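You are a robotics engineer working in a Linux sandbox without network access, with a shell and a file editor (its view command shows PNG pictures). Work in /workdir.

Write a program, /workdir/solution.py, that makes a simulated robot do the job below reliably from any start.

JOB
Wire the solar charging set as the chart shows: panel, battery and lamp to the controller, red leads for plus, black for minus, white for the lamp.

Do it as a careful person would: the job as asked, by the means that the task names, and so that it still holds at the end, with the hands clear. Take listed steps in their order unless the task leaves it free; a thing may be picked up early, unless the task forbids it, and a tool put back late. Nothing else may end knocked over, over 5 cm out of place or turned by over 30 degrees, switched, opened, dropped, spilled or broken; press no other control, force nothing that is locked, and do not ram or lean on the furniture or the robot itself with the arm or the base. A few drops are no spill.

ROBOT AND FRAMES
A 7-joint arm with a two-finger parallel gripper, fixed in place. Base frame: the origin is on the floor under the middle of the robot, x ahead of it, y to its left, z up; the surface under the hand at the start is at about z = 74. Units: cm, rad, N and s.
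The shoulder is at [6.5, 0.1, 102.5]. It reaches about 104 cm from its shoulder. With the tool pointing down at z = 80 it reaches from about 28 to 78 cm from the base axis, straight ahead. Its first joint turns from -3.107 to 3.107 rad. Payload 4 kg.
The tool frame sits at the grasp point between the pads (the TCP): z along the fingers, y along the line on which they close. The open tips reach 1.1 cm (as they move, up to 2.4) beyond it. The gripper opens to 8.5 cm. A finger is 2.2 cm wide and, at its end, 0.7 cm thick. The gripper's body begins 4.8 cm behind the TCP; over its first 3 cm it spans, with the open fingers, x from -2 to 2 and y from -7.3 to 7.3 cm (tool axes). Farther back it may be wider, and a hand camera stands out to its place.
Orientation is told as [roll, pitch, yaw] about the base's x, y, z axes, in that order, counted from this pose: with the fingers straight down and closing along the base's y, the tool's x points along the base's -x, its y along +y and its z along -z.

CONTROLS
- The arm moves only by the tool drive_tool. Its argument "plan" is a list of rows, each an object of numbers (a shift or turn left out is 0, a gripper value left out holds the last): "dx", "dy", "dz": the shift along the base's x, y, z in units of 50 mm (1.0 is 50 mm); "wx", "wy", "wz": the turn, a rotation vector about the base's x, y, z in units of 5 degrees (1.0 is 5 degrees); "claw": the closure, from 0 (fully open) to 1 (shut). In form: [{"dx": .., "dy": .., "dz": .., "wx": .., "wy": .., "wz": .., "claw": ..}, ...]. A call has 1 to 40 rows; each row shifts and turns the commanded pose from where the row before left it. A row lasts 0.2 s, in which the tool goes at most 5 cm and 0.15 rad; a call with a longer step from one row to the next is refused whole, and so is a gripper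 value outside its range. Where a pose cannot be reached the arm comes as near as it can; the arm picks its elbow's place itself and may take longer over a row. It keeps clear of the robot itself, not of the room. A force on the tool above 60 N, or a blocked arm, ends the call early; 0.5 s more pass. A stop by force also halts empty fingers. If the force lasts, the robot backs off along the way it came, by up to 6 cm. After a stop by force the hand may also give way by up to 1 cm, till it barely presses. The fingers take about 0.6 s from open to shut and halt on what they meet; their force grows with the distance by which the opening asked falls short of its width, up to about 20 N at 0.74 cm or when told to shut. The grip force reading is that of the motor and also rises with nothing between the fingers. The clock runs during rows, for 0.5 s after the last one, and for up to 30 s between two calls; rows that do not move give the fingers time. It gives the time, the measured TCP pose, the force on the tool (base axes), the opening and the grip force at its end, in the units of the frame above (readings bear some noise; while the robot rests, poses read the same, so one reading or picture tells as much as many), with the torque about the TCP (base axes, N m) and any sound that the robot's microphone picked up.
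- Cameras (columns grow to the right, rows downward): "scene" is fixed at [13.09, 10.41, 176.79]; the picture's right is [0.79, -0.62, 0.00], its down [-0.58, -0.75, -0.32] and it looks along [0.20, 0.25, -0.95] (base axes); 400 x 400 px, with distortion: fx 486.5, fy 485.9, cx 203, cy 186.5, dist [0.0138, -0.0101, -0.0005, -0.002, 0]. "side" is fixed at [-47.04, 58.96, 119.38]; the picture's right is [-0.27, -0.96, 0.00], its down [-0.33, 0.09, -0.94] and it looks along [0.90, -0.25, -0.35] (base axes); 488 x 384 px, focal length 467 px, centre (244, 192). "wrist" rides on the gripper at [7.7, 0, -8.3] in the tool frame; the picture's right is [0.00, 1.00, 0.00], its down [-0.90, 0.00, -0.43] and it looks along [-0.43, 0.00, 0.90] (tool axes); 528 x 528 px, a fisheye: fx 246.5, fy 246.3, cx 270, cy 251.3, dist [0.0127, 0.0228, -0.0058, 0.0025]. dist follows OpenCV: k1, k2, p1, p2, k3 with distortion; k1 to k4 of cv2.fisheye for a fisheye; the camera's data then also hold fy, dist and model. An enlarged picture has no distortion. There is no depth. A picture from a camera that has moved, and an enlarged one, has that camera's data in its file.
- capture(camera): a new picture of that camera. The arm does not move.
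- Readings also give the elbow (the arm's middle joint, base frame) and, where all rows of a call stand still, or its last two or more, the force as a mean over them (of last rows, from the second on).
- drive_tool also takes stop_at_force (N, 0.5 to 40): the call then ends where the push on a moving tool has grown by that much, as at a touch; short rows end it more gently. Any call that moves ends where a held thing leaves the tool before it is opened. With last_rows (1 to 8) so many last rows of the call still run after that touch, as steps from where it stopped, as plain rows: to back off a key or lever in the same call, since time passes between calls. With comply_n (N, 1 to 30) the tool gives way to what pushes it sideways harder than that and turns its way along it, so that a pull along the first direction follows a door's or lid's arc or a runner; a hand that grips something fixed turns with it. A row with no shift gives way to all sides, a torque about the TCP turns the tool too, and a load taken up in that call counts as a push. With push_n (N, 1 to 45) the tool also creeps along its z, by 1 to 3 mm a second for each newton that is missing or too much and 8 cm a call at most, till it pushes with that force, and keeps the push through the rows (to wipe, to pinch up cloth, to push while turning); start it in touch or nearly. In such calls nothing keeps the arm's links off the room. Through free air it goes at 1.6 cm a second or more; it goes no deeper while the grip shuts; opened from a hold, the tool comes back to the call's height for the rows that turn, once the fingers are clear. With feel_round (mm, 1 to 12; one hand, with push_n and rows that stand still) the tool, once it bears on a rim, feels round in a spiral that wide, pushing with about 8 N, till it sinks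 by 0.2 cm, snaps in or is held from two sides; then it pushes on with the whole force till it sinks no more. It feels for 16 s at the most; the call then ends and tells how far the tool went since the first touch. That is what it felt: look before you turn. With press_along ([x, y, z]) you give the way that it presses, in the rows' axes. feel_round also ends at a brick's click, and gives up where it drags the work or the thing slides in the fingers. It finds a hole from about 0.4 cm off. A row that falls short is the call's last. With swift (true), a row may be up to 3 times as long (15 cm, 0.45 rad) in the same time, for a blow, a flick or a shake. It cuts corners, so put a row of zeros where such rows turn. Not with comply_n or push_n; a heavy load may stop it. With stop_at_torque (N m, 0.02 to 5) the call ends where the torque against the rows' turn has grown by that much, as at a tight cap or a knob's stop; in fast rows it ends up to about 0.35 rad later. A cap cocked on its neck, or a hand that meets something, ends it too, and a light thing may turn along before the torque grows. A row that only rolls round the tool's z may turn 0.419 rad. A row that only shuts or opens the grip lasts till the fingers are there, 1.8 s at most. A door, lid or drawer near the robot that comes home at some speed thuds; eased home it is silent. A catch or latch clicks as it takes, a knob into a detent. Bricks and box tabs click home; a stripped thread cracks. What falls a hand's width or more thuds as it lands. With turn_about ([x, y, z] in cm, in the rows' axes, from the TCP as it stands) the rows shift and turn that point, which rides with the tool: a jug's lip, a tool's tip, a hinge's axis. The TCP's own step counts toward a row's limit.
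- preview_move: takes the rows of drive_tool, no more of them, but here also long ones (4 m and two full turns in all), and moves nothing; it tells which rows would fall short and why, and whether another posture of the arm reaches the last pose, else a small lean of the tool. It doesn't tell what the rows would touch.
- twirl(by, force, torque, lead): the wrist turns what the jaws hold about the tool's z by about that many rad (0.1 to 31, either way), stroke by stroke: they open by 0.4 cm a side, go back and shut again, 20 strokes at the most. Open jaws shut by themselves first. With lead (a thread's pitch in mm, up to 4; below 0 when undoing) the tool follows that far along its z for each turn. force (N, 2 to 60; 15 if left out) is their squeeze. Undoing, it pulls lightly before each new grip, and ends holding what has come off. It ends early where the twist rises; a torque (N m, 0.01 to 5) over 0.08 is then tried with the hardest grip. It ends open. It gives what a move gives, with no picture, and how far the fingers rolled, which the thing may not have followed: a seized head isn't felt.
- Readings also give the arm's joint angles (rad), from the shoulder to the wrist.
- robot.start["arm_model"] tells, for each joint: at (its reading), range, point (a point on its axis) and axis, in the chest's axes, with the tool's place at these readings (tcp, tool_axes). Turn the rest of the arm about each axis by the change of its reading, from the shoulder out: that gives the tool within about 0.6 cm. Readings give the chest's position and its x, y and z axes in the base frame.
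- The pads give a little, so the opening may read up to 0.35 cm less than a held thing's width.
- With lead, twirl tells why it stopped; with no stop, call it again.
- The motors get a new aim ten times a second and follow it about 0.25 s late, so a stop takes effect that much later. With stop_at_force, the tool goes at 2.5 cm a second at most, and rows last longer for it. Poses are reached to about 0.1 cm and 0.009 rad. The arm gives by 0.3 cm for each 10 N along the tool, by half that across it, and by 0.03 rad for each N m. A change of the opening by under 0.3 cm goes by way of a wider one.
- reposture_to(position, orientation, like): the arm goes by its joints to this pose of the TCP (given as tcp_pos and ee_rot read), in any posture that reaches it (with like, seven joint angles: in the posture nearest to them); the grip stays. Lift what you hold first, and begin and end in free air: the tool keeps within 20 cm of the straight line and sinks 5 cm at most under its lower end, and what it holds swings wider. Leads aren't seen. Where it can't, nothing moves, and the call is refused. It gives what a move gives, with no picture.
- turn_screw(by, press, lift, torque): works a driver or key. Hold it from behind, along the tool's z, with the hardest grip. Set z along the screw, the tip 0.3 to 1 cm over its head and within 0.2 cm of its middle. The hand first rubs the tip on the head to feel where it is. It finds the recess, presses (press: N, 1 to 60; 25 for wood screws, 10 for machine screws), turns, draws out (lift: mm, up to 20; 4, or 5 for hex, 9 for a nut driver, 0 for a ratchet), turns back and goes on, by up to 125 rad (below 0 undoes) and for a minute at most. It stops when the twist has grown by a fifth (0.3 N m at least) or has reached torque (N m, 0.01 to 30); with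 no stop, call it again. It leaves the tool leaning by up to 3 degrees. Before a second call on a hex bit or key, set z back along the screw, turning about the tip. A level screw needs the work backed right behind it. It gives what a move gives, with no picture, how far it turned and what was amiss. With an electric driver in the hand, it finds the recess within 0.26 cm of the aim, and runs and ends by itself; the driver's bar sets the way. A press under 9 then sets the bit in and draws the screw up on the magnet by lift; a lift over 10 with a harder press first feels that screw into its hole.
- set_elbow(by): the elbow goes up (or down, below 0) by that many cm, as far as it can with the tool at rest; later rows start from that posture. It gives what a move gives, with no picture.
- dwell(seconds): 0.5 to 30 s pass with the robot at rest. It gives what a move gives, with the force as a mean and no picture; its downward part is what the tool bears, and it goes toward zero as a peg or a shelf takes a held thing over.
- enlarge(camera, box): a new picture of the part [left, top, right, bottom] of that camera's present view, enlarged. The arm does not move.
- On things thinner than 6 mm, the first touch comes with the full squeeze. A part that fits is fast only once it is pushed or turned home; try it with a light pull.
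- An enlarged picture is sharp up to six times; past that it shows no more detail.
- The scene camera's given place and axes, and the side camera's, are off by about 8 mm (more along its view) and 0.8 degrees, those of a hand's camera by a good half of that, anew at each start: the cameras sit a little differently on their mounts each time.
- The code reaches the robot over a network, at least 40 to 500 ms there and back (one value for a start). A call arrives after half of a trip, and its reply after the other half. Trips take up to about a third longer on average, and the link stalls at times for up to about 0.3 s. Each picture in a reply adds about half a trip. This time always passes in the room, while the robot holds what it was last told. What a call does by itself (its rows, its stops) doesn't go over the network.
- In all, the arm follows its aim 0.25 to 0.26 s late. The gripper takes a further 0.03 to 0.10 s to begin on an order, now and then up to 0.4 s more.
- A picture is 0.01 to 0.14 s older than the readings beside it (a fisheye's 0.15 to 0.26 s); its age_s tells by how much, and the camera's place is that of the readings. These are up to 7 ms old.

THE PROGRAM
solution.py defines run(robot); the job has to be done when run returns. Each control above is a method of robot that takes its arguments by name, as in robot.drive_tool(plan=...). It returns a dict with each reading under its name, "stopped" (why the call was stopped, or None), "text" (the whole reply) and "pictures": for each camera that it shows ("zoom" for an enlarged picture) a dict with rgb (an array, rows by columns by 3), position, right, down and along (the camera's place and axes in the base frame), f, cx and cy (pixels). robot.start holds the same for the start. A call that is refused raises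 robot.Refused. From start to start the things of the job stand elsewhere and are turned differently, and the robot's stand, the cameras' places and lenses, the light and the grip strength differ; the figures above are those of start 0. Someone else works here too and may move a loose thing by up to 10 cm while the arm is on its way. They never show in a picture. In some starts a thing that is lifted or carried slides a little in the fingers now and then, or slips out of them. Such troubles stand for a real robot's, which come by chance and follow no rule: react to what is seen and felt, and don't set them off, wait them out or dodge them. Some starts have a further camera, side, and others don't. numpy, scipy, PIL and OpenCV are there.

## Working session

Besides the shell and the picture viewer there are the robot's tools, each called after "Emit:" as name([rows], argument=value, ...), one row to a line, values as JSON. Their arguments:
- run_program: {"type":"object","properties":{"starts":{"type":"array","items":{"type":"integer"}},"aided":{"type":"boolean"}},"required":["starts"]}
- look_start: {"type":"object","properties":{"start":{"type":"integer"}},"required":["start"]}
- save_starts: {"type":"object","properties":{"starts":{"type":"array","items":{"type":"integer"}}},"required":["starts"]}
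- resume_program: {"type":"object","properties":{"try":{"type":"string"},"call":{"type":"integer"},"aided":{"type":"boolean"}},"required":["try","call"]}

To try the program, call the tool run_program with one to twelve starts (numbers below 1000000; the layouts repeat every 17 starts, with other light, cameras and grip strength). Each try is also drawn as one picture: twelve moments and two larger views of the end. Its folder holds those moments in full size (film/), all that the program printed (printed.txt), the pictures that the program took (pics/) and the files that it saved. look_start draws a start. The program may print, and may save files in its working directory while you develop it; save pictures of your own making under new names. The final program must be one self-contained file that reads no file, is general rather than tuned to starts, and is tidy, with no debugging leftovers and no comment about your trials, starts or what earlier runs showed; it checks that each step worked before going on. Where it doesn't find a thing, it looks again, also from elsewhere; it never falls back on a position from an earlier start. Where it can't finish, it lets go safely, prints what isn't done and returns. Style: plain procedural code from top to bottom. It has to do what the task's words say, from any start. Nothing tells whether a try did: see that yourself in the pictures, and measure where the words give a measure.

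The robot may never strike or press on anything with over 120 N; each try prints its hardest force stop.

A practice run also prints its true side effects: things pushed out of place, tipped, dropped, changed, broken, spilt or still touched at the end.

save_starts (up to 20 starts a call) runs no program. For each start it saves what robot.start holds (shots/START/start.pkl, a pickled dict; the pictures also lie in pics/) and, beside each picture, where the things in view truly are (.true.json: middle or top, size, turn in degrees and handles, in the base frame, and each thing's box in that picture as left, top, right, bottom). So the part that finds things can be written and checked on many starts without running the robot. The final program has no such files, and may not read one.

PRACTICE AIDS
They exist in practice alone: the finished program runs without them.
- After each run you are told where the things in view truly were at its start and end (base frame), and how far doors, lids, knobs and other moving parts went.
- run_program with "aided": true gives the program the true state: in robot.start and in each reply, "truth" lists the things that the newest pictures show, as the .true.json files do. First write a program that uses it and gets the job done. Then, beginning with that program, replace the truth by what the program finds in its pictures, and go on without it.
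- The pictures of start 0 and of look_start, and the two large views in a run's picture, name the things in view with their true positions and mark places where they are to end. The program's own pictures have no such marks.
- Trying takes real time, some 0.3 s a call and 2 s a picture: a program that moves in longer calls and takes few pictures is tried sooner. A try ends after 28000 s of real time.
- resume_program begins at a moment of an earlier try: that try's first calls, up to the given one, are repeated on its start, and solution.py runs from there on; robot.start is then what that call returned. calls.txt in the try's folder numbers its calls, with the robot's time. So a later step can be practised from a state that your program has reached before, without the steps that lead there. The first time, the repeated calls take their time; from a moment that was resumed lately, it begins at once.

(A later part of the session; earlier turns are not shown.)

```bash
cd /workdir; cat src/b_set.py src/c_leads.py
```

```text
# --------------------------------------------------------- finding the set

def blue_patches(cam):
    """Strongly blue patches within reach as (area, middle, pixels), the largest first."""
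    red, green, blue = cv2.GaussianBlur(cam.rgb, (0, 0), 0.7).transpose(2, 0, 1)
    mask = (blue > 2.1 * red + 4) & (blue > 1.4 * green) & (blue > 45)
    count, labels = cv2.connectedComponents(mask.astype(np.uint8))
    patches = []
    for label in 1 + np.flatnonzero(np.bincount(labels.ravel(), minlength=count)[1:] > 40):
        pixels = np.argwhere(labels == label)[:, ::-1]
        middle = np.median(on_level(cam, pixels, 5.0), axis=0)
        area = len(pixels) * (np.linalg.norm(middle - cam.pos) / cam.f[0]) ** 2
        if area > 8 and 30 < np.linalg.norm(middle[:2]) < 90:
            patches.append((area, middle, pixels))
    return sorted(patches, key=lambda patch: -patch[0])


def near_edge(cam, pixels, z):
    """Middle and facing of a patch's longest edge toward the camera, taken to lie at height z."""
    ground = on_level(cam, pixels, z)[:, :2]
    hull = cv2.approxPolyDP(cv2.convexHull(ground.astype(np.float32)), 0.5, True)[:, 0].astype(float)
    edges = []
    for a, b in zip(hull, np.roll(hull, -1, axis=0)):
        length = np.linalg.norm(b - a)
        inward = np.array([a[1] - b[1], b[0] - a[0]]) / max(length, 1e-6)
        inward *= np.sign(inward @ (ground.mean(axis=0) - a))
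        if 10 < length < 30 and inward @ (a - cam.pos[:2]) > 5:
            edges.append((length, np.r_[(a + b) / 2, 0], angle_of(inward)))
    return max(edges, key=lambda edge: edge[0])[1:] if edges else None


def face_points(xs, zs, y=0.0):
    return np.stack(np.broadcast_arrays(xs[None, :], y, zs[:, None]), axis=-1)


def ring_mean(image, inner, outer, cell):
    reach = int(outer / cell) + 1
    radius = np.hypot(*np.mgrid[-reach:reach + 1, -reach:reach + 1]) * cell
    ring = ((radius >= inner) & (radius <= outer)).astype(np.float32)
    return cv2.filter2D(image, -1, ring / ring.sum())


def find_discs(cam):
    """Sockets on the plane of the front faces as (place, colour), from left to right."""
    cell = 0.1
    xs, zs = np.arange(-50, 50, cell), np.arange(SOCKET_Z - 3, SOCKET_Z + 3, cell)
    face = np.nan_to_num(sample(cam, face_points(xs, zs))) + 3
    hole, disc, label = (ring_mean(face, *radii, cell) for radii in ((0, 0.2), (0.45, 0.8), (1.1, 1.3)))
    shade = disc / label
    grey = face.mean(axis=2)
    even = np.sqrt(np.maximum(ring_mean(grey ** 2, 1.1, 1.3, cell) / label.mean(axis=2) ** 2 - 1, 0))
    plain = (label.max(axis=2) < 1.5 * label.min(axis=2)) & (label.mean(axis=2) > 40) & (even < 0.25)
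    filled = 1 - shade[..., 1] - even
    scores = {
        "red": np.where(shade[..., 0] > 2 * shade[..., 1], filled, 0),
        "black": np.where(shade[..., 0] < 1.4 * shade[..., 1], filled, 0),
        "white": np.where(shade.min(axis=2) > 1.03, 1.25 - hole[..., 1] / disc[..., 1] - even, 0)}
    found = []
    for colour, score in scores.items():
        score = score * plain
        peaks = (score > 0.45) & (score == ndimage.maximum_filter(score, 25))
        found += [(np.array([xs[j], 0, zs[i]]), colour) for i, j in np.argwhere(peaks)
                  if abs(zs[i] - SOCKET_Z) < 1.7]
    return sorted(found, key=lambda item: item[0][0])


def disc_centre(cam, place, colour):
    """The exact middle of a socket near a place on its face, or None if it is not seen whole."""
    angles = np.linspace(0, 2 * np.pi, 32, endpoint=False)
    spokes = np.stack([np.cos(angles), 0 * angles, np.sin(angles)], axis=1)
    radii = np.arange(0.02, 0.7, 0.02) if colour == "white" else np.arange(0.55, 1.32, 0.02)
    for _ in range(4):
        green = sample(cam, place + spokes[:, None] * radii[:, None])[..., 1]
        low, high = np.median(green[:, :5]), np.median(green[:, -5:])
        if not (np.isfinite(green).all() and high > 1.5 * low):
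            return None
        reach = radii[0] + 0.02 * np.clip((high - green) / (high - low), -0.2, 1.2).sum(axis=1)
        offset = 2 * reach @ spokes / len(spokes)
        place = place + offset
    residue = reach - reach.mean() - spokes @ offset
    round_enough = residue.std() < 0.07 and (colour == "white" or abs(reach.mean() - DISC_R) < 0.15)
    return place if round_enough else None


def table_frame(st):
    st.origin, st.frame = TABLE_Z * Z, np.eye(3)


def align_frame(st, picture):
    """Lays the working frame along the sockets in a picture; False if it shows too few."""
    for depth in (0, -2, 2, -4, 4, -6):
        cam = camera(st, picture)
        cam.pos = cam.pos - depth * Y
        places = [place for place, colour in find_discs(cam) if colour != "white"]
        if len(places) >= 5:
            places = on_level(cam, project(cam, places), SOCKET_Z) + depth * Y
            steps = [b - a for i, a in enumerate(places) for b in places[i + 1:]]
            slope = np.median([step[1] / step[0] for step in steps if step[0] > 1])
            set_frame(st, np.median(places[:, 1] - slope * places[:, 0]) * Y, np.arctan(slope))
            return True
    return False


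def full_row(st):
    """Looks along the front faces till the chart's ten sockets are seen; None if they are not."""
    for x, distance, yaw in ((3, 31, 0), (4, 27, 0), (-3, 29, 0.15), (8, 32, -0.15)):
        target = np.array([x, 0, SOCKET_Z])
        drive(st, [viewpoint(st, target, distance, yaw, 0.3)])
        picture = close_picture(st, [target - 30 * X, target + 30 * X])
        if not align_frame(st, picture):
            continue
        row = [(place, colour) for place, colour in find_discs(camera(st, picture))
               if abs(place[2] - SOCKET_Z) < 0.6]
        colours = [colour for _, colour in row]
        dbg("row", [(np.round(p, 1).tolist(), c) for p, c in row])  #DBG
        if (len(row) == 10 and colours[6] == colours[9] == "white"
                and all({colours[i], colours[i + 1]} == {"red", "black"} for i in (0, 2, 4, 7))):
            return row
    return None


def find_row(st):
    """Finds the controller and the row of sockets; returns them roughly, or None."""
    table_frame(st)
    shift(st, max(LOOK_Z - tool_pose(st)[0][2], 0) * Z)
    cams = [camera(st, picture) for picture in st.robot.start["pictures"].values()]
    patches = sorted(sum(map(blue_patches, cams), []), key=lambda patch: -patch[0])
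    turned = False
    for guess in [patch[1] for patch in patches[:4]] + [tool_pose(st)[0]]:
        bearing = angle_of(guess)
        pos = np.clip(np.linalg.norm(guess[:2]) - 22, 40, 50) * heading(bearing) + LOOK_Z * Z
        turned = turned or turn_wrist_over(st, pos, hand_axes(bearing, 0.25))
        for yaw in (bearing, bearing + 0.6, bearing - 0.6) if turned else ():
            drive(st, [(pos, hand_axes(yaw, 0.25))])
            cam = camera(st, wrist_picture(st))
            edges = [near_edge(cam, pixels, 6.0) for area, _, pixels in blue_patches(cam) if area > 30]
            if edges and edges[0]:
                set_frame(st, *edges[0])
                row = full_row(st)
                if row:
                    return row
                table_frame(st)
    return None


def survey(st, row):
    """Measures the sockets and the hand camera's mounting error from several views."""
    places, colours = np.array([place for place, _ in row]), [colour for _, colour in row]
    left, right = places[0, 0], places[-1, 0]
    views = [(0.5, 21, 0.0, 0.4), (0.15, 21, 0.4, 0.35), (0.25, 24, -0.45, 0.0),
             (0.7, 24, 0.45, 0.0), (0.85, 21, -0.35, 0.35),
             (0.05, 21, 0.0, 0.3), (0.5, 26, 0.0, 0.1), (0.95, 21, 0.0, 0.3)]
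    pictures, seen = [], []
    for part, distance, yaw, lean in views:
        target = np.array([left + part * (right - left), 0, SOCKET_Z])
        drive(st, [viewpoint(st, target, distance, yaw, lean)], rest=3)
        pictures.append(close_picture(st, [target - 18 * X, target + 18 * X]))
        cam = camera(st, pictures[-1])
        for near, colour in find_discs(cam):
            index = np.argmin(np.linalg.norm(places - near, axis=1))
            centre = disc_centre(cam, near, colour)
            line = near - cam.pos
            if (centre is not None and colour == colours[index] and abs(near[0] - places[index, 0]) < 2.5
                    and line[1] > 0.38 * np.linalg.norm(line)):
                seen.append((len(pictures) - 1, index, project(cam, centre)))
        if len(pictures) >= 5 and np.bincount([s[1] for s in seen], minlength=10).min() >= 2:
            break
    else:
        return False

    dbg_keep("survey", pictures=pictures, seen=seen, places=places, origin=st.origin, frame=st.frame)  #DBG
    view, index, pixels = map(np.array, zip(*seen))
    lenses = [dict(picture, rgb=0) for picture in pictures]

    def misfit(values):
        points = values[6:].reshape(-1, 3)
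        expected = np.array([project(camera(st, lens, values[:6]), points) for lens in lenses])
        return np.r_[(expected[view, index] - pixels).ravel(), values[:3] / 5, values[3:6] * 10]

    fit = least_squares(misfit, np.r_[np.zeros(6), places.ravel()], loss="soft_l1", f_scale=0.2, x_scale="jac")
    places = fit.x[6:].reshape(-1, 3)
    slope, depth = np.polyfit(places[:, 0], places[:, 1], 1)
    dbg("survey", len(seen), "rms", np.sqrt(np.mean(fit.fun[:-6] ** 2)), "err", np.round(fit.x[:6], 4), slope, depth)  #DBG
    in_base = st.origin + places @ st.frame.T
    set_frame(st, np.array([0, depth, np.median(places[:, 2]) - SOCKET_Z]), np.arctan(slope))
    st.cam_error = fit.x[:6]
    st.sockets = [SimpleNamespace(pos=(place - st.origin) @ st.frame, colour=colour, filled=False)
                  for place, colour in zip(in_base, colours)]
    dbg("origin", np.round(st.origin, 2), np.degrees(angle_of(st.frame[:, 1])), "\n", np.round([s.pos for s in st.sockets], 2).T)  #DBG
    return np.median(np.abs(fit.fun[:-6])) < 0.5


# ------------------------------------------------------- finding the leads

def ramp(value, zero, one):
    return np.clip((value - zero) / (one - zero), 0, 1)


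def disc(diameter):
    return cv2.getStructuringElement(cv2.MORPH_ELLIPSE, (int(diameter / CELL) | 1,) * 2)


def colour_shares(image):
    """How red, black and white each cell of a top view is (0 to 1), judged against the table round it.

    Shadows keep the table's warm hue, while black and white things are cooler.
    """
    seen = np.isfinite(image[..., 0])
    nearest = ndimage.distance_transform_edt(~seen, return_distances=False, return_indices=True)
    image = cv2.GaussianBlur(image[tuple(nearest)], (0, 0), 0.6) + 4
    small = cv2.resize(image, None, fx=0.25, fy=0.25, interpolation=cv2.INTER_AREA)
    table = ndimage.median_filter(small, (19, 19, 1), mode="mirror")
    table = cv2.resize(cv2.GaussianBlur(table, (0, 0), 1.5), image.shape[1::-1])
    red, green, blue = np.log(image / table).transpose(2, 0, 1)
    cool = cv2.GaussianBlur(blue - (red + green) / 2, (0, 0), 0.8)
    broad = cv2.morphologyEx(cool, cv2.MORPH_OPEN, disc(2.1))
    cool -= np.maximum(cv2.blur(cv2.dilate(broad, disc(0.7)), (7, 7)), 0)
    reddish = ramp(red - green, 0.3, 0.8)
    white = ramp(cool, 0.035, 0.09) * ramp(green, -0.5, -0.2) * (1 - reddish)
    dark = ramp(green, -0.35, -0.75) * (1 - reddish)
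    black = dark * ramp(cool, 0.01, 0.07)
    barrels = cv2.morphologyEx(reddish + white + black, cv2.MORPH_OPEN, disc(0.7)) > 0.5
    shaded = cv2.dilate(barrels.astype(np.uint8), disc(1.9))
    black = np.maximum(black, dark * ramp(cool, -0.04, -0.005) * (1 - shaded))
    return np.dstack([reddish, black, white]).astype(np.float32) * seen[..., None]


def level_grid(xs, ys, z):
    return np.stack(np.broadcast_arrays(xs[None, :], ys[:, None], z), axis=-1)


def mosaic(st, pictures, grid, paint):
    """What paint makes of pictures at a grid of points, each point from the picture that has it most central."""
    values, best = 0.0, np.inf
    for picture in pictures:
        cam = camera(st, picture, st.cam_error)
        image = sample(cam, grid)
        if np.isfinite(image).any():
            aside = abs(project(cam, grid)[..., :1] - cam.rgb.shape[1] / 2) + 1e6 * np.isnan(image[..., :1])
            values, best = np.where(aside < best, paint(image), values), np.minimum(best, aside)
    return values * np.ones_like(grid, np.float32)


def top_view(st, pictures, low, high, z=0.5):
    """Colour shares on a level grid between two corners, from pictures taken at one place."""
    grid = level_grid(np.arange(low[0], high[0], CELL), np.arange(low[1], min(high[1], -0.8), CELL), z)
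    shares = mosaic(st, pictures, grid, colour_shares)
    own = dict(zip(COLOURS, np.moveaxis(shares, -1, 0)))
    others = {colour: shares.sum(axis=2) - share for colour, share in own.items()}
    eye = camera(st, pictures[0], st.cam_error).pos
    return SimpleNamespace(corner=grid[0, 0, :2], z=z, eye=eye, own=own, others=others)


def read(view, grid, points):
    """Values at points of a grid that is laid out like a top view."""
    cells = (points[..., 1::-1] - view.corner[::-1]) / CELL
    return ndimage.map_coordinates(grid, np.moveaxis(cells, -1, 0), order=1)


def spread(poses, offsets):
    """Points at offsets (ahead, to the right) from each of the poses (x, y, yaw)."""
    x, y, yaw = np.moveaxis(np.asarray(poses, float), -1, 0)[..., None]
    ahead, right = np.asarray(offsets, float).T
    return np.stack([x - ahead * np.sin(yaw) + right * np.cos(yaw),
                     y + ahead * np.cos(yaw) + right * np.sin(yaw)], axis=-1)


def combinations(*values):
    return np.stack(np.meshgrid(*values, indexing="ij"), axis=-1).reshape(-1, len(values))


def patch(ahead, aside, gap=0.2):
    """Offsets that fill a range ahead and a range aside, on both sides."""
    ahead, aside = (np.linspace(a, b, int((b - a) / gap) + 2) for a, b in (ahead, aside))
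    return combinations(ahead, np.r_[-aside, aside])


def plug_fit(view, colour, poses):
    """How well a plug fits the view at each pose: 1.5 for a clear barrel with its tail and cable."""
    def share(grids, ahead, aside):
        return read(view, grids[colour], spread(poses, patch(ahead, aside))).mean(axis=-1)

    barrel, tail, cable = (share(view.own, *part) + 0.5 * share(view.others, *part) for part in (
        ((-1.25, 1.25), (0.1, 0.5)), ((-2.2, -1.5), (0.1, 0.25)), ((-3.6, -2.4), (0.0, 0.1))))
    flanks, shoulders, front, beyond = (share(view.own, *part) for part in (
        ((-1.2, 1.2), (0.75, 0.9)), ((-2.2, -1.6), (0.6, 0.7)), ((1.5, 2.0), (0.35, 0.55)), ((3.2, 4.0), (0, 0.1))))
    return barrel ** 2 + 0.25 * (tail + cable) - 0.6 * flanks - 0.35 * front - 0.2 * (shoulders + beyond)


def find_plugs(st, view, colour, near=None):
    """What may be loose plugs of a colour, the clearest first; a plug's pose is that of its barrel's middle."""
    solid = cv2.filter2D(view.own[colour], -1, disc(1.1) / disc(1.1).sum())
    places = view.corner + 2 * CELL * np.argwhere(solid[::2, ::2] > 0.5)[:, ::-1]
    places = places[places[:, 1] > -TABLE_DEPTH]
    if near is not None:
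        places = places[np.linalg.norm(places - near[:2], axis=1) < 2.5]
    for socket in st.sockets:
        for out in (1.0, 2.0, 3.0) if socket.filled else ():
            line = socket.pos - out * Y - view.eye
            hidden = view.eye + line * (view.z - view.eye[2]) / line[2]
            places = places[np.linalg.norm(places - hidden[:2], axis=1) > 1.0]
    turns = np.radians(np.arange(-180, 180, 12))
    poses = np.c_[np.repeat(places, len(turns), axis=0), np.tile(turns, len(places))]
    fits = plug_fit(view, colour, poses)
    plugs = []
    while fits.size and fits.max() > 0.45 and len(plugs) < 6:
        pose = poses[np.argmax(fits)]
        fits[np.argmax(fits)] = 0
        for size in (0.1, 0.04):
            trials = pose + size * combinations(*[np.arange(-2, 3)] * 3) * [1, 1, 0.6]
            fine = plug_fit(view, colour, trials)
            pose = trials[np.argmax(fine)]
        plugs.append(SimpleNamespace(colour=colour, pose=np.r_[pose[:2], wrap(pose[2])], fit=fine.max()))
        body = spread(pose, [(ahead, 0) for ahead in np.arange(-3, 2, 0.75)])
        fits[np.linalg.norm(poses[:, None, :2] - body, axis=2).min(axis=1) < 0.95] = 0
    return sorted(plugs, key=lambda plug: -plug.fit)


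def trace_cable(view, plug, length):
    """Poses every STEP along a plug's cable from its tail on, for as far as it can be followed."""
    gain = cv2.GaussianBlur(view.own[plug.colour] + 0.4 * view.others[plug.colour], (0, 0), 1.0) - 0.4
    bends = np.linspace(-0.36, 0.36, 9)
    paths = np.r_[spread(plug.pose, [(-TAIL, 0)])[0], plug.pose[2]][None, None]
    scores, best = np.zeros(1), (0.0, paths[0])
    for _ in range(int(length / STEP)):
        parents = np.repeat(np.arange(len(paths)), len(bends))
        turns = np.tile(bends, len(paths))
        poses = paths[parents, -1] + turns[:, None] * Z
        points = spread(poses, [(-STEP / 2, 0), (-STEP, 0)])
        poses[:, :2] = points[:, 1]
        scores = scores[parents] + read(view, gain, points).mean(axis=1) - 6 * turns ** 2
        order = np.argsort(-scores)
        distinct = np.sort(np.unique(np.round(poses[order] / 0.15), axis=0, return_index=True)[1])
        keep = order[distinct[:150]]
        paths, scores = np.concatenate([paths[parents[keep]], poses[keep, None]], axis=1), scores[keep]
        if scores[0] > best[0]:
            best = scores[0], paths[0]
        if scores[0] < best[0] - 3:
            break
    return best[1]


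def link(a, b):
    """Evidence that two plugs are the ends of one lead: the traced cables, and lying side by side."""
    evidence = 0.0
    for one, other in ((a, b), (b, a)):
        behind = spread(other.pose, [(-TAIL - 1, 0)])
        arrives = ((np.linalg.norm(one.cable[:, :2] - behind, axis=1) < 0.7)
                   & (np.cos(one.cable[:, 2] - other.pose[2]) < -0.8))
        evidence += arrives[int(22 / STEP):].any()
    beside = spread(a.pose, [(0, -7), (0, 7)]) - b.pose[:2]
    apart = np.linalg.norm(beside, axis=1).min() / 2 + abs(wrap(a.pose[2] - b.pose[2])) / 0.4
    return evidence + 0.8 * np.exp(-apart ** 2)


def empty_sockets(st, colour):
    return sum(socket.colour == colour and not socket.filled for socket in st.sockets)


def loose_leads(st, view, colour):
    """The loose plugs of a colour grouped by lead, from left to right; None if that is not certain."""
    plugs = [plug for plug in view.plugs if plug.colour == colour]
    count = empty_sockets(st, colour)
    if len(plugs) < count:
        return None
    if count <= 2:
        return [plugs]
    for plug in plugs:
        plug.cable = trace_cable(view, plug, 45)
    splits = [([plugs[0], plugs[i]], plugs[1:i] + plugs[i + 1:]) for i in range(1, count)]
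    splits += [(plugs[1:], plugs[:1])] if count == 3 else []
    evidence = [sum(link(*lead) for lead in split if len(lead) == 2) for split in splits]
    second, first = np.argsort(evidence)[-2:]
    if evidence[first] < evidence[second] + 0.4:
        return None
    return sorted(splits[first], key=lambda lead: np.mean([plug.pose[0] for plug in lead]))


def clutter(view, plug, first=0.0, last=12.0):
    """Top view (0 or 1) of all that is not this plug or the part of its cable between two lengths."""
    body, pin = np.zeros((2, *view.own[plug.colour].shape), np.uint8)
    parts = [(body, plug.cable[int(max(first, 0) / STEP):int(last / STEP), :2], 1.1)]
    if first <= 0:
        parts += [(body, spread(plug.pose, [(0.8, 0), (-1.1, 0)]), 1.9),
                  (body, spread(plug.pose, [(0, 0), (-TAIL, 0)]), 1.3),
                  (pin, spread(plug.pose, [(1.5, 0), (TIP[plug.colour], 0)]), 1.2)]
    for mask, points, width in parts:
        cells = np.round((points - view.corner) / CELL).astype(np.int32)
        cv2.polylines(mask, [cells], False, 1, int(width / CELL))
    others = view.others[plug.colour]
    across, around = (cv2.morphologyEx(mask.astype(np.uint8), cv2.MORPH_OPEN, np.ones((size, size)))
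                      for mask, size in ((others > 0.6, 3), (view.own[plug.colour] + others > 0.45, 2)))
    return (np.where(body, across, around) * (1 - pin)).astype(np.float32)


def plug_seen(st, pictures, socket):
    """Whether pictures from above show a plug of its colour sticking out of a socket."""
    x, y = socket.pos[:2]
    view = top_view(st, pictures, (x - 6, y - 11), (x + 6, y), socket.pos[2])
    poses = combinations(x + np.arange(-0.4, 0.41, 0.1), y - HOME - np.arange(-0.3, 1.4, 0.1), [0])
    barrel, tail, flanks = (
        read(view, view.own[socket.colour], spread(poses, patch(*part, 0.1))).mean(axis=1)
        for part in (((-1.2, -0.7), (0, 0.5)), ((-2.1, -1.5), (0, 0.25)), ((-2.1, -1.5), (0.65, 0.8))))
    dbg_keep("seen", x=x, fit=(barrel + tail - flanks).max(), time=st.reply["time_s"])  #DBG
    return (barrel + tail - flanks).max() > 1.2


def plug_gap(st, pictures, socket):
    """How far the plug in a socket is from home, by the outline of its rear end in pictures from above."""
    cell = 0.04
    behind, aside = np.meshgrid(np.arange(0.7, 2.5, cell), np.arange(-1, 1, cell), indexing="ij")
    half_width = np.interp(behind, [1.25, 1.35, TAIL - 0.05, TAIL + 0.05], [BARREL / 2, 0.42, 0.28, CABLE / 2])
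    outline = cv2.GaussianBlur(np.float32(abs(aside) < half_width), (0, 0), 1.5)
    gaps = np.arange(-0.3, 3.2, cell)
    grid = level_grid(socket.pos[0] + np.arange(-1.5, 1.5, cell), socket.pos[1] - HOME - 0.7 - gaps, socket.pos[2])
    blue = np.float32(mosaic(st, pictures, grid, lambda image: np.log(np.nan_to_num(image) + 20))[..., 2])
    match = cv2.matchTemplate(blue, outline if socket.colour == "white" else -outline, cv2.TM_CCOEFF_NORMED)
    return gaps[np.argmax(match.max(axis=1))]
```

Emit:
run_program(starts=[5,6,8,13,9,12,15,0,2,10,14,16], aided=true)

```text
start 5: the program ran to its end; ended at 870 s after 282 calls; force stops 0; side effects: none; picture: runs/016_start5/film.png
truly, at the start (base frame, cm): red patch lead middle [16.3, 57.0, 74.3]; red lead plug middle [25.3, 62.9, 74.6], turned -76.0 degrees; red lead plug middle [26.9, 56.2, 74.6], turned -76.0 degrees; black patch lead middle [27.3, 48.6, 74.3]; black lead plug middle [34.8, 56.2, 74.6], turned -63.0 degrees; black lead plug middle [37.9, 50.2, 74.6], turned -63.0 degrees; white patch lead middle [36.8, 33.7, 74.3]; white lead plug middle [46.8, 40.0, 74.6], turned -75.0 degrees; white lead plug middle [48.6, 33.4, 74.6], turned -75.0 degrees; black patch lead middle [51.9, 26.5, 74.3]; black lead plug middle [57.5, 35.6, 74.6], turned -50.0 degrees; black lead plug middle [61.9, 30.3, 74.6], turned -50.0 degrees; red patch lead middle [53.8, 13.5, 74.3]; red lead plug middle [59.8, 22.4, 74.6], turned -53.0 degrees; red lead plug middle [64.0, 16.9, 74.6], turned -53.0 degrees
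truly, at the end (base frame, cm): red patch lead middle [31.9, 52.7, 76.3]; red lead plug middle [34.4, 63.8, 78.2], turned -45.0 degrees; red lead plug middle [42.9, 55.4, 78.2], turned -45.0 degrees; black patch lead middle [34.4, 50.3, 76.2]; black lead plug middle [37.0, 61.3, 78.2], turned -45.0 degrees; black lead plug middle [45.5, 52.8, 78.2], turned -45.0 degrees; white patch lead middle [54.2, 29.6, 76.1]; white lead plug middle [53.7, 44.1, 78.2], turned -45.0 degrees; white lead plug middle [68.9, 29.0, 78.2], turned -44.0 degrees; black patch lead middle [50.2, 35.0, 76.2]; black lead plug middle [51.0, 47.3, 78.2], turned -45.0 degrees; black lead plug middle [62.4, 35.8, 78.2], turned -45.0 degrees; red patch lead middle [47.4, 37.9, 76.4]; red lead plug middle [48.4, 49.8, 78.2], turned -45.0 degrees; red lead plug middle [59.9, 38.4, 78.2], turned -45.0 degrees
 b-16 b-4 r-8 r-20 wp wp b20 b4 r0 r16 w8 w29
Done: panel, battery and lamp are wired to the controller.

start 6: the program ran to its end; ended at 860 s after 273 calls; force stops 0; side effects: none; picture: runs/016_start6/film.png
truly, at the start (base frame, cm): red patch lead middle [35.1, 14.4, 74.3]; red lead plug middle [45.6, 16.5, 74.6], turned -97.0 degrees; red lead plug middle [44.8, 9.7, 74.6], turned -97.0 degrees; black patch lead middle [40.1, 3.7, 74.3]; black lead plug middle [50.3, 0.4, 74.6], turned -127.0 degrees; black lead plug middle [46.2, -5.1, 74.6], turned -127.0 degrees; white patch lead middle [32.7, -19.5, 74.3]; white lead plug middle [39.2, -9.6, 74.6], turned -50.0 degrees; white lead plug middle [43.6, -14.8, 74.6], turned -50.0 degrees; black patch lead middle [39.1, -29.7, 74.3]; black lead plug middle [47.1, -22.5, 74.6], turned -66.0 degrees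; black lead plug middle [49.8, -28.8, 74.6], turned -66.0 degrees; red patch lead middle [33.6, -40.4, 74.3]; red lead plug middle [42.6, -34.6, 74.6], turned -75.0 degrees; red lead plug middle [44.3, -41.2, 74.6], turned -75.0 degrees; link block middle [44.5, 25.1, 75.9], turned -90.0 degrees
truly, at the end (base frame, cm): red patch lead middle [44.8, 4.7, 76.3]; red lead plug middle [54.5, 10.8, 78.2], turned -90.0 degrees; red lead plug middle [54.5, -1.2, 78.2], turned -90.0 degrees; black patch lead middle [44.8, 1.3, 76.2]; black lead plug middle [54.5, 7.2, 78.2], turned -90.0 degrees; black lead plug middle [54.5, -4.8, 78.2], turned -90.0 degrees; white patch lead middle [44.2, -27.3, 76.1]; white lead plug middle [54.2, -16.8, 78.2], turned -90.0 degrees; white lead plug middle [54.2, -38.2, 78.2], turned -90.0 degrees; black patch lead middle [45.3, -20.7, 76.2]; black lead plug middle [54.5, -12.6, 78.2], turned -90.0 degrees; black lead plug middle [54.5, -28.8, 78.2], turned -90.0 degrees; red patch lead middle [45.3, -16.7, 76.3]; red lead plug middle [54.5, -9.0, 78.2], turned -90.0 degrees; red lead plug middle [54.5, -25.2, 78.2], turned -90.0 degrees; wiring chart middle [77.4, -18.0, 87.3], turned -94.0 degrees
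 b-16! b-16 b-4 r-8 r-20 wp b20 b4 r0 r16 w8 w29
Done: panel, battery and lamp are wired to the controller.

start 8: the program ran to its end; ended at 1920 s after 1019 calls; force stops 2, the hardest at 60 N; side effects: pressed on wallx- with the arm or base; picture: runs/016_start8/film.png
truly, at the start (base frame, cm): red patch lead middle [36.4, 19.7, 74.3]; red lead plug middle [46.5, 23.2, 74.6], turned -89.0 degrees; red lead plug middle [46.6, 16.4, 74.6], turned -89.0 degrees; black patch lead middle [41.3, 4.1, 74.3]; black lead plug middle [49.4, 11.1, 74.6], turned -68.0 degrees; black lead plug middle [52.0, 4.8, 74.6], turned -68.0 degrees; white patch lead middle [33.5, -10.4, 74.2]; white lead plug middle [43.1, -3.8, 74.6], turned -70.0 degrees; white lead plug middle [45.5, -10.2, 74.6], turned -70.0 degrees; black patch lead middle [31.3, -21.4, 74.3]; black lead plug middle [38.3, -13.3, 74.6], turned -60.0 degrees; black lead plug middle [41.8, -19.1, 74.6], turned -59.0 degrees; red patch lead middle [41.0, -21.9, 74.3]; red lead plug middle [50.1, -15.4, 74.6], turned -99.0 degrees; red lead plug middle [49.1, -22.1, 74.6], turned -99.0 degrees
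truly, at the end (base frame, cm): red patch lead middle [44.8, 15.0, 76.4]; red lead plug middle [54.5, 20.8, 78.2], turned -90.0 degrees; red lead plug middle [54.5, 8.8, 78.2], turned -90.0 degrees; black patch lead middle [44.8, 11.1, 76.2]; black lead plug middle [54.5, 17.2, 78.2], turned -90.0 degrees; black lead plug middle [54.5, 5.2, 78.2], turned -90.0 degrees; white patch lead middle [25.9, -6.8, 74.2]; white lead plug middle [38.5, 0.1, 74.6], turned -63.0 degrees; white lead plug middle [34.8, -10.4, 74.6], turned -67.0 degrees; black patch lead middle [34.5, -21.3, 74.3]; black lead plug middle [34.9, -12.4, 74.6], turned -38.0 degrees; black lead plug middle [42.9, -12.5, 74.6], turned -36.0 degrees; red patch lead middle [46.2, -9.2, 76.6]; red lead plug middle [54.5, 1.0, 78.2], turned -90.0 degrees; red lead plug middle [54.5, -15.2, 78.2], turned -90.0 degrees; wiring chart middle [76.4, -10.2, 87.3], turned -91.0 degrees
 b-4! b-4 r-20 r-8 b-16 wp wph b20x^ r0 b4x b? r~cs r16 b~x b? b~ b4x^ b~ b? b? b? b? b? b? b? b? b? b? b? b? b? b? b? b? b? b? b? b? b? b? b? b? b? b? b? b? b? b? b? b? b? b? b? b? b? b? b? b? b? b?
Not done: not wired to the controller: battery, lamp.

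start 13: the program ran to its end; ended at 919 s after 299 calls; force stops 0; side effects: none; picture: runs/016_start13/film.png
truly, at the start (base frame, cm): red patch lead middle [19.8, 53.0, 74.4]; red lead plug middle [23.9, 63.5, 74.6], turned -39.0 degrees; red lead plug middle [28.0, 58.6, 74.6], turned -33.0 degrees; black patch lead middle [25.9, 48.4, 74.4]; black lead plug middle [33.1, 55.7, 74.6], turned -63.0 degrees; black lead plug middle [36.4, 50.8, 74.6], turned -60.0 degrees; white patch lead middle [36.9, 30.5, 74.3]; white lead plug middle [42.4, 41.0, 74.6], turned -44.0 degrees; white lead plug middle [47.3, 36.2, 74.6], turned -44.0 degrees; black patch lead middle [46.1, 27.4, 74.3]; black lead plug middle [53.5, 35.1, 74.6], turned -63.0 degrees; black lead plug middle [56.7, 29.0, 74.6], turned -63.0 degrees; red patch lead middle [64.5, 14.0, 74.3]; red lead plug middle [66.6, 24.3, 74.6], turned -27.0 degrees; red lead plug middle [72.6, 21.2, 74.6], turned -27.0 degrees; red lamp block middle [8.1, 57.7, 76.3], turned -45.0 degrees
truly, at the end (base frame, cm): red patch lead middle [32.2, 52.4, 76.4]; red lead plug middle [34.4, 63.8, 78.2], turned -45.0 degrees; red lead plug middle [42.9, 55.4, 78.2], turned -45.0 degrees; black patch lead middle [36.8, 50.2, 76.7]; black lead plug middle [37.0, 61.3, 78.2], turned -45.0 degrees; black lead plug middle [45.5, 52.8, 78.2], turned -45.0 degrees; white patch lead middle [54.2, 29.6, 76.1]; white lead plug middle [53.7, 44.1, 78.2], turned -45.0 degrees; white lead plug middle [68.9, 29.0, 78.2], turned -45.0 degrees; black patch lead middle [50.2, 35.1, 76.2]; black lead plug middle [51.0, 47.3, 78.2], turned -45.0 degrees; black lead plug middle [62.4, 35.8, 78.2],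 turned -45.0 degrees; red patch lead middle [47.3, 37.9, 76.3]; red lead plug middle [48.4, 49.8, 78.2], turned -45.0 degrees; red lead plug middle [59.9, 38.4, 78.2], turned -45.0 degrees; wiring chart middle [72.9, 59.0, 87.3], turned -35.0 degrees
 b-16 b-4 r-8 r-20 wp wps wp b20 b4 r0 r16 w8 w29
Done: panel, battery and lamp are wired to the controller.

start 9: the program ran to its end; ended at 1011 s after 318 calls; force stops 0; side effects: none; picture: runs/016_start9/film.png
truly, at the start (base frame, cm): red patch lead middle [14.6, 45.7, 74.3]; red lead plug middle [19.1, 55.5, 74.6], turned -43.0 degrees; red lead plug middle [24.0, 50.8, 74.6], turned -43.0 degrees; black patch lead middle [23.8, 37.8, 74.3]; black lead plug middle [27.6, 47.8, 74.6], turned -39.0 degrees; black lead plug middle [32.8, 43.5, 74.6], turned -39.0 degrees; white patch lead middle [36.7, 31.2, 74.5]; white lead plug middle [41.1, 42.0, 74.6], turned -40.0 degrees; white lead plug middle [46.3, 37.6, 74.6], turned -40.0 degrees; black patch lead middle [29.7, 26.5, 74.3]; black lead plug middle [36.0, 35.1, 74.6], turned -55.0 degrees; black lead plug middle [39.9, 29.6, 74.6], turned -55.0 degrees; red patch lead middle [42.4, 21.6, 74.3]; red lead plug middle [48.2, 30.6, 74.6], turned -51.0 degrees; red lead plug middle [52.4, 25.3, 74.6], turned -51.0 degrees; red lamp block middle [1.0, 57.7, 76.3], turned -45.0 degrees
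truly, at the end (base frame, cm): red patch lead middle [24.6, 52.9, 76.4]; red lead plug middle [27.4, 63.8, 78.2], turned -45.0 degrees; red lead plug middle [35.8, 55.4, 78.2], turned -45.0 degrees; black patch lead middle [27.4, 50.2, 76.2]; black lead plug middle [29.9, 61.3, 78.2], turned -45.0 degrees; black lead plug middle [38.4, 52.8, 78.2], turned -45.0 degrees; white patch lead middle [47.5, 29.3, 76.0]; white lead plug middle [46.6, 44.1, 78.2], turned -45.0 degrees; white lead plug middle [61.8, 29.0, 78.2], turned -45.0 degrees; black patch lead middle [42.4, 36.1, 76.2]; black lead plug middle [43.9, 47.3, 78.2], turned -45.0 degrees; black lead plug middle [55.4, 35.9, 78.2], turned -45.0 degrees; red patch lead middle [41.0, 37.3, 76.3]; red lead plug middle [41.4, 49.8, 78.2], turned -45.0 degrees; red lead plug middle [52.8, 38.4, 78.2], turned -45.0 degrees
 b-4 r-20 r-8 b~ b-16 wp wph b4 r0 wpc r16 b20 w8 w29
Done: panel, battery and lamp are wired to the controller.

start 12: the program ran to its end; ended at 1119 s after 349 calls; force stops 0; side effects: none; picture: runs/016_start12/film.png
truly, at the start (base frame, cm): red patch lead middle [20.9, 42.7, 74.4]; red lead plug middle [24.1, 52.8, 74.6], turned -38.0 degrees; red lead plug middle [29.7, 48.8, 74.6], turned -38.0 degrees; black patch lead middle [24.3, 43.8, 74.3]; black lead plug middle [29.4, 53.2, 74.6], turned -46.0 degrees; black lead plug middle [34.0, 48.2, 74.6], turned -46.0 degrees; white patch lead middle [39.0, 24.8, 74.3]; white lead plug middle [39.6, 36.6, 74.6], turned -19.0 degrees; white lead plug middle [46.0, 34.3, 74.6], turned -18.0 degrees; black patch lead middle [43.5, 14.3, 74.3]; black lead plug middle [41.7, 25.6, 74.6], turned -1.0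 degrees; black lead plug middle [48.3, 22.9, 74.6], turned -8.0 degrees; red patch lead middle [46.3, 18.7, 74.7]; red lead plug middle [53.6, 22.5, 74.7], turned 135.0 degrees; red lead plug middle [57.2, 19.0, 74.6], turned 84.0 degrees
truly, at the end (base frame, cm): red patch lead middle [28.4, 49.1, 76.3]; red lead plug middle [30.9, 60.3, 78.2], turned -45.0 degrees; red lead plug middle [39.4, 51.8, 78.2], turned -45.0 degrees; black patch lead middle [30.7, 46.9, 76.2]; black lead plug middle [33.4, 57.8, 78.2], turned -45.0 degrees; black lead plug middle [41.9, 49.3, 78.2], turned -45.0 degrees; white patch lead middle [52.1, 27.2, 76.9]; white lead plug middle [65.3, 25.4, 78.2], turned -45.0 degrees; white lead plug middle [50.2, 40.6, 78.2], turned -45.0 degrees; black patch lead middle [46.9, 31.5, 76.3]; black lead plug middle [47.4, 43.8, 78.2], turned -45.0 degrees; black lead plug middle [58.9, 32.3, 78.2], turned -45.0 degrees; red patch lead middle [45.5, 35.1, 77.1]; red lead plug middle [44.9, 46.3, 78.2], turned 136.0 degrees; red lead plug middle [56.3, 34.9, 78.2], turned 135.0 degrees; wiring chart middle [70.7, 52.4, 87.3], turned -43.0 degrees
 b-17 b-5 r-8 r-20 wph wp b19 b~ch b~ b3 r-1 r16 w29 w~ch w7
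Done: panel, battery and lamp are wired to the controller.

start 15: the program ran to its end; ended at 1054 s after 351 calls; force stops 0; side effects: none; picture: runs/016_start15/film.png
truly, at the start (base frame, cm): red patch lead middle [17.5, 42.7, 74.3]; red lead plug middle [23.0, 51.9, 74.6], turned -50.0 degrees; red lead plug middle [27.4, 46.7, 74.6], turned -50.0 degrees; black patch lead middle [25.9, 33.9, 74.3]; black lead plug middle [29.9, 43.8, 74.6], turned -41.0 degrees; black lead plug middle [35.1, 39.4, 74.6], turned -41.0 degrees; white patch lead middle [40.7, 23.2, 74.3]; white lead plug middle [47.0, 33.2, 74.6], turned -49.0 degrees; white lead plug middle [51.5, 28.0, 74.6], turned -49.0 degrees; black patch lead middle [30.7, 18.1, 74.4]; black lead plug middle [33.9, 28.4, 74.6], turned -36.0 degrees; black lead plug middle [39.4, 24.4, 74.6], turned -37.0 degrees; red patch lead middle [45.0, 4.4, 74.3]; red lead plug middle [47.6, 14.7, 74.6], turned -33.0 degrees; red lead plug middle [53.3, 11.1, 74.6], turned -33.0 degrees; wiring chart middle [59.4, 60.1, 87.3], turned -42.0 degrees
truly, at the end (base frame, cm): red patch lead middle [24.8, 45.8, 76.2]; red lead plug middle [27.4, 56.8, 78.2], turned -45.0 degrees; red lead plug middle [35.9, 48.3, 78.2], turned -45.0 degrees; black patch lead middle [27.7, 42.9, 76.3]; black lead plug middle [29.9, 54.2, 78.2], turned -45.0 degrees; black lead plug middle [38.4, 45.7, 78.2], turned -45.0 degrees; white patch lead middle [48.7, 22.3, 76.1]; white lead plug middle [46.7, 37.0, 78.2], turned -45.0 degrees; white lead plug middle [61.8, 21.9, 78.1], turned -45.0 degrees; black patch lead middle [43.0, 28.1, 76.2]; black lead plug middle [43.9, 40.2, 78.2], turned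 -45.0 degrees; black lead plug middle [55.4, 28.8, 78.2], turned -45.0 degrees; red patch lead middle [43.7, 37.0, 79.4]; red lead plug middle [41.4, 42.8, 78.2], turned -50.0 degrees; red lead plug middle [52.8, 31.3, 78.2], turned -46.0 degrees; wiring chart middle [59.4, 60.1, 87.3], turned -42.0 degrees
 r-20 b-4 b~c r-8 b~c b-16 wp wph b4 b20 wp r16 r0 w29 w8
Done: panel, battery and lamp are wired to the controller.

start 0: the program ran to its end; ended at 1157 s after 357 calls; force stops 0; side effects: none; picture: runs/016_start0/film.png
truly, at the start (base frame, cm): red patch lead middle [11.8, 46.9, 74.3]; red lead plug middle [17.9, 55.7, 74.6], turned -53.0 degrees; red lead plug middle [21.9, 50.3, 74.6], turned -53.0 degrees; black patch lead middle [25.7, 33.3, 74.3]; black lead plug middle [32.2, 41.8, 74.6], turned -56.0 degrees; black lead plug middle [36.0, 36.2, 74.6], turned -56.0 degrees; white patch lead middle [28.9, 28.8, 74.3]; white lead plug middle [34.6, 39.2, 74.6], turned -45.0 degrees; white lead plug middle [39.3, 34.4, 74.6], turned -45.0 degrees; black patch lead middle [39.5, 19.4, 74.4]; black lead plug middle [42.0, 29.7, 74.6], turned -31.0 degrees; black lead plug middle [47.7, 26.3, 74.6], turned -35.0 degrees; red patch lead middle [46.3, 16.9, 74.3]; red lead plug middle [53.8, 24.6, 74.6], turned -62.0 degrees; red lead plug middle [56.8, 18.5, 74.6], turned -63.0 degrees; red lamp block middle [-2.5, 54.2, 76.3], turned -45.0 degrees
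truly, at the end (base frame, cm): red patch lead middle [21.2, 49.3, 76.1]; red lead plug middle [23.8, 60.3, 78.2], turned -45.0 degrees; red lead plug middle [32.3, 51.8, 78.2], turned -45.0 degrees; black patch lead middle [23.7, 46.9, 76.0]; black lead plug middle [26.4, 57.8, 78.2], turned -45.0 degrees; black lead plug middle [34.9, 49.3, 78.2], turned -45.0 degrees; white patch lead middle [47.5, 26.0, 77.3]; white lead plug middle [43.1, 40.6, 78.2], turned 135.0 degrees; white lead plug middle [58.2, 25.4, 78.2], turned 135.0 degrees; black patch lead middle [39.6, 31.5, 76.1]; black lead plug middle [40.4, 43.8, 78.2], turned -45.0 degrees; black lead plug middle [51.8, 32.3, 78.2], turned -45.0 degrees; red patch lead middle [36.9, 34.2, 76.3]; red lead plug middle [37.8, 46.3, 78.2], turned -45.0 degrees; red lead plug middle [49.3, 34.9, 78.2], turned -45.0 degrees
 r-20 r-8 b-16 b-4 wp wpx wpch b20 b3 r0 r16 w8 w~cx w~ch w~c w29
Done: panel, battery and lamp are wired to the controller.

start 2: the program ran to its end; ended at 988 s after 322 calls; force stops 0; side effects: none; picture: runs/016_start2/film.png
truly, at the start (base frame, cm): red patch lead middle [19.4, 50.8, 74.3]; red lead plug middle [23.1, 60.9, 74.6], turned -39.0 degrees; red lead plug middle [28.4, 56.6, 74.6], turned -39.0 degrees; black patch lead middle [24.4, 40.6, 74.3]; black lead plug middle [31.9, 48.3, 74.6], turned -63.0 degrees; black lead plug middle [35.0, 42.2, 74.6], turned -63.0 degrees; white patch lead middle [39.3, 28.3, 74.3]; white lead plug middle [40.9, 40.0, 74.6], turned -24.0 degrees; white lead plug middle [47.1, 37.2, 74.6], turned -24.0 degrees; black patch lead middle [43.4, 19.8, 74.3]; black lead plug middle [48.7, 29.1, 74.6], turned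 -48.0 degrees; black lead plug middle [53.2, 24.0, 74.6], turned -49.0 degrees; red patch lead middle [42.1, 8.8, 74.3]; red lead plug middle [44.6, 19.3, 74.6], turned -32.0 degrees; red lead plug middle [50.3, 15.6, 74.6], turned -32.0 degrees; red lamp block middle [4.5, 54.2, 76.3], turned -45.0 degrees
truly, at the end (base frame, cm): red patch lead middle [28.4, 49.2, 76.4]; red lead plug middle [30.9, 60.3, 78.2], turned -45.0 degrees; red lead plug middle [39.4, 51.8, 78.2], turned -45.0 degrees; black patch lead middle [30.8, 46.8, 76.2]; black lead plug middle [33.4, 57.8, 78.2], turned -45.0 degrees; black lead plug middle [41.9, 49.3, 78.2], turned -45.0 degrees; white patch lead middle [52.0, 27.0, 77.1]; white lead plug middle [65.3, 25.4, 78.2], turned -45.0 degrees; white lead plug middle [50.2, 40.6, 78.2], turned -45.0 degrees; black patch lead middle [46.6, 31.5, 76.2]; black lead plug middle [47.4, 43.8, 78.2], turned -45.0 degrees; black lead plug middle [58.9, 32.3, 78.2], turned -45.0 degrees; red patch lead middle [44.1, 34.0, 76.3]; red lead plug middle [44.9, 46.3, 78.2], turned -45.0 degrees; red lead plug middle [56.3, 34.9, 78.2], turned -45.0 degrees; wiring chart middle [65.3, 56.8, 87.3], turned -40.0 degrees
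 b-16 b-4 r-7 r-19 wph wph b20 b4 r17 r~h r1 w~ch w30 w8
Done: panel, battery and lamp are wired to the controller.

start 10: the program ran to its end; ended at 859 s after 277 calls; force stops 0; side effects: none; picture: runs/016_start10/film.png
truly, at the start (base frame, cm): red patch lead middle [16.1, 43.1, 74.3]; red lead plug middle [21.3, 52.4, 74.6], turned -48.0 degrees; red lead plug middle [25.9, 47.4, 74.6], turned -48.0 degrees; black patch lead middle [31.1, 38.4, 74.3]; black lead plug middle [35.2, 48.3, 74.6], turned -41.0 degrees; black lead plug middle [40.3, 43.8, 74.6], turned -41.0 degrees; white patch lead middle [34.8, 23.9, 74.3]; white lead plug middle [35.1, 35.7, 74.6], turned -18.0 degrees; white lead plug middle [41.6, 33.6, 74.6], turned -18.0 degrees; black patch lead middle [51.0, 20.0, 74.3]; black lead plug middle [52.1, 30.7, 74.6], turned -24.0 degrees; black lead plug middle [58.4, 27.8, 74.6], turned -25.0 degrees; red patch lead middle [52.0, 11.8, 74.4]; red lead plug middle [57.7, 20.6, 74.6], turned -51.0 degrees; red lead plug middle [62.2, 15.5, 74.6], turned -53.0 degrees
truly, at the end (base frame, cm): red patch lead middle [28.1, 49.6, 76.3]; red lead plug middle [30.9, 60.3, 78.2], turned -45.0 degrees; red lead plug middle [39.4, 51.8, 78.2], turned -45.0 degrees; black patch lead middle [30.9, 46.7, 76.2]; black lead plug middle [33.4, 57.8, 78.2], turned -45.0 degrees; black lead plug middle [41.9, 49.3, 78.2], turned -45.0 degrees; white patch lead middle [50.6, 26.1, 76.1]; white lead plug middle [50.2, 40.6, 78.2], turned -45.0 degrees; white lead plug middle [65.3, 25.4, 78.2], turned -44.0 degrees; black patch lead middle [46.7, 31.5, 76.2]; black lead plug middle [47.4, 43.8, 78.2], turned -45.0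 degrees; black lead plug middle [58.9, 32.3, 78.2], turned -45.0 degrees; red patch lead middle [43.8, 34.3, 76.4]; red lead plug middle [44.9, 46.3, 78.2], turned -45.0 degrees; red lead plug middle [56.4, 34.9, 78.2], turned -45.0 degrees; wiring chart middle [65.4, 57.8, 87.3], turned -37.0 degrees
 b-5 b-17 r-21 r~c r-9 wph b19 b2 r-1 r15 w7 w28
Done: panel, battery and lamp are wired to the controller.

start 14: the program ran to its end; ended at 848 s after 285 calls; force stops 0; side effects: none; picture: runs/016_start14/film.png
truly, at the start (base frame, cm): red patch lead middle [21.5, 50.5, 74.3]; red lead plug middle [28.1, 59.0, 74.6], turned -56.0 degrees; red lead plug middle [31.8, 53.3, 74.6], turned -56.0 degrees; black patch lead middle [40.6, 37.5, 74.3]; black lead plug middle [40.0, 48.2, 74.6], turned -15.0 degrees; black lead plug middle [46.6, 46.4, 74.6], turned -15.0 degrees; white patch lead middle [45.2, 26.3, 74.3]; white lead plug middle [46.1, 37.9, 74.6], turned -17.0 degrees; white lead plug middle [52.5, 35.9, 74.6], turned -17.0 degrees; black patch lead middle [47.3, 15.8, 74.3]; black lead plug middle [50.6, 25.9, 74.6], turned -37.0 degrees; black lead plug middle [56.1, 21.9, 74.6], turned -37.0 degrees; red patch lead middle [61.7, 9.4, 74.3]; red lead plug middle [62.5, 20.0, 74.6], turned -23.0 degrees; red lead plug middle [68.8, 17.4, 74.6], turned -23.0 degrees
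truly, at the end (base frame, cm): red patch lead middle [35.4, 49.2, 76.3]; red lead plug middle [38.0, 60.3, 78.2], turned -45.0 degrees; red lead plug middle [46.4, 51.8, 78.2], turned -45.0 degrees; black patch lead middle [38.0, 46.7, 76.2]; black lead plug middle [40.5, 57.8, 78.2], turned -45.0 degrees; black lead plug middle [49.0, 49.3, 78.2], turned -45.0 degrees; white patch lead middle [57.5, 26.3, 76.1]; white lead plug middle [57.3, 40.6, 78.2], turned -45.0 degrees; white lead plug middle [72.4, 25.4, 78.2], turned -45.0 degrees; black patch lead middle [53.8, 31.5, 76.2]; black lead plug middle [54.5, 43.8, 78.2], turned -45.0 degrees; black lead plug middle [66.0, 32.3, 78.2], turned -45.0 degrees; red patch lead middle [51.0, 34.2, 76.4]; red lead plug middle [52.0, 46.3, 78.2], turned -45.0 degrees; red lead plug middle [63.4, 34.8, 78.2], turned -45.0 degrees; wiring chart middle [73.0, 61.8, 87.3], turned -39.0 degrees
 b-4 b-16 r-8 r-20 wp wp b20 b3 r0 r16 w8 w29
Done: panel, battery and lamp are wired to the controller.

start 16: the program ran to its end; ended at 924 s after 311 calls; force stops 0; side effects: none; picture: runs/016_start16/film.png
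truly, at the start (base frame, cm): red patch lead middle [23.1, 46.5, 74.3]; red lead plug middle [26.9, 56.5, 74.6], turned -39.0 degrees; red lead plug middle [32.2, 52.2, 74.6], turned -39.0 degrees; black patch lead middle [31.7, 38.9, 74.3]; black lead plug middle [36.4, 48.5, 74.6], turned -45.0 degrees; black lead plug middle [41.2, 43.7, 74.6], turned -45.0 degrees; white patch lead middle [34.9, 36.5, 74.3]; white lead plug middle [39.9, 47.2, 74.6], turned -42.0 degrees; white lead plug middle [45.0, 42.7, 74.6], turned -42.0 degrees; black patch lead middle [48.6, 18.7, 74.3]; black lead plug middle [50.4, 29.2, 74.6], turned -29.0 degrees; black lead plug middle [56.4, 26.0, 74.6], turned -29.0 degrees; red patch lead middle [60.6, 11.0, 74.3]; red lead plug middle [63.3, 21.3, 74.6], turned -33.0 degrees; red lead plug middle [69.0, 17.6, 74.6], turned -33.0 degrees; red lamp block middle [8.1, 57.7, 76.3], turned -45.0 degrees
truly, at the end (base frame, cm): red patch lead middle [31.7, 52.9, 76.2]; red lead plug middle [34.4, 63.8, 78.2], turned -45.0 degrees; red lead plug middle [42.9, 55.4, 78.2], turned -45.0 degrees; black patch lead middle [34.4, 50.1, 76.3]; black lead plug middle [37.0, 61.3, 78.2], turned -45.0 degrees; black lead plug middle [45.5, 52.8, 78.2], turned -45.0 degrees; white patch lead middle [54.5, 29.2, 75.9]; white lead plug middle [53.7, 44.1, 78.1], turned -45.0 degrees; white lead plug middle [68.8, 29.0, 78.1], turned -45.0 degrees; black patch lead middle [50.2, 35.1, 76.2]; black lead plug middle [51.0, 47.3, 78.2], turned -45.0 degrees; black lead plug middle [62.4, 35.8, 78.2], turned -45.0 degrees; red patch lead middle [47.4, 37.8, 76.3]; red lead plug middle [48.4, 49.8, 78.2], turned -45.0 degrees; red lead plug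 middle [59.9, 38.4, 78.2], turned -45.0 degrees; wiring chart middle [69.4, 61.6, 87.3], turned -44.0 degrees
 wp b-4 wph b-16 r-20 r-8 wp b20 b3 r0 r16 w29 w8
Done: panel, battery and lamp are wired to the controller.
```

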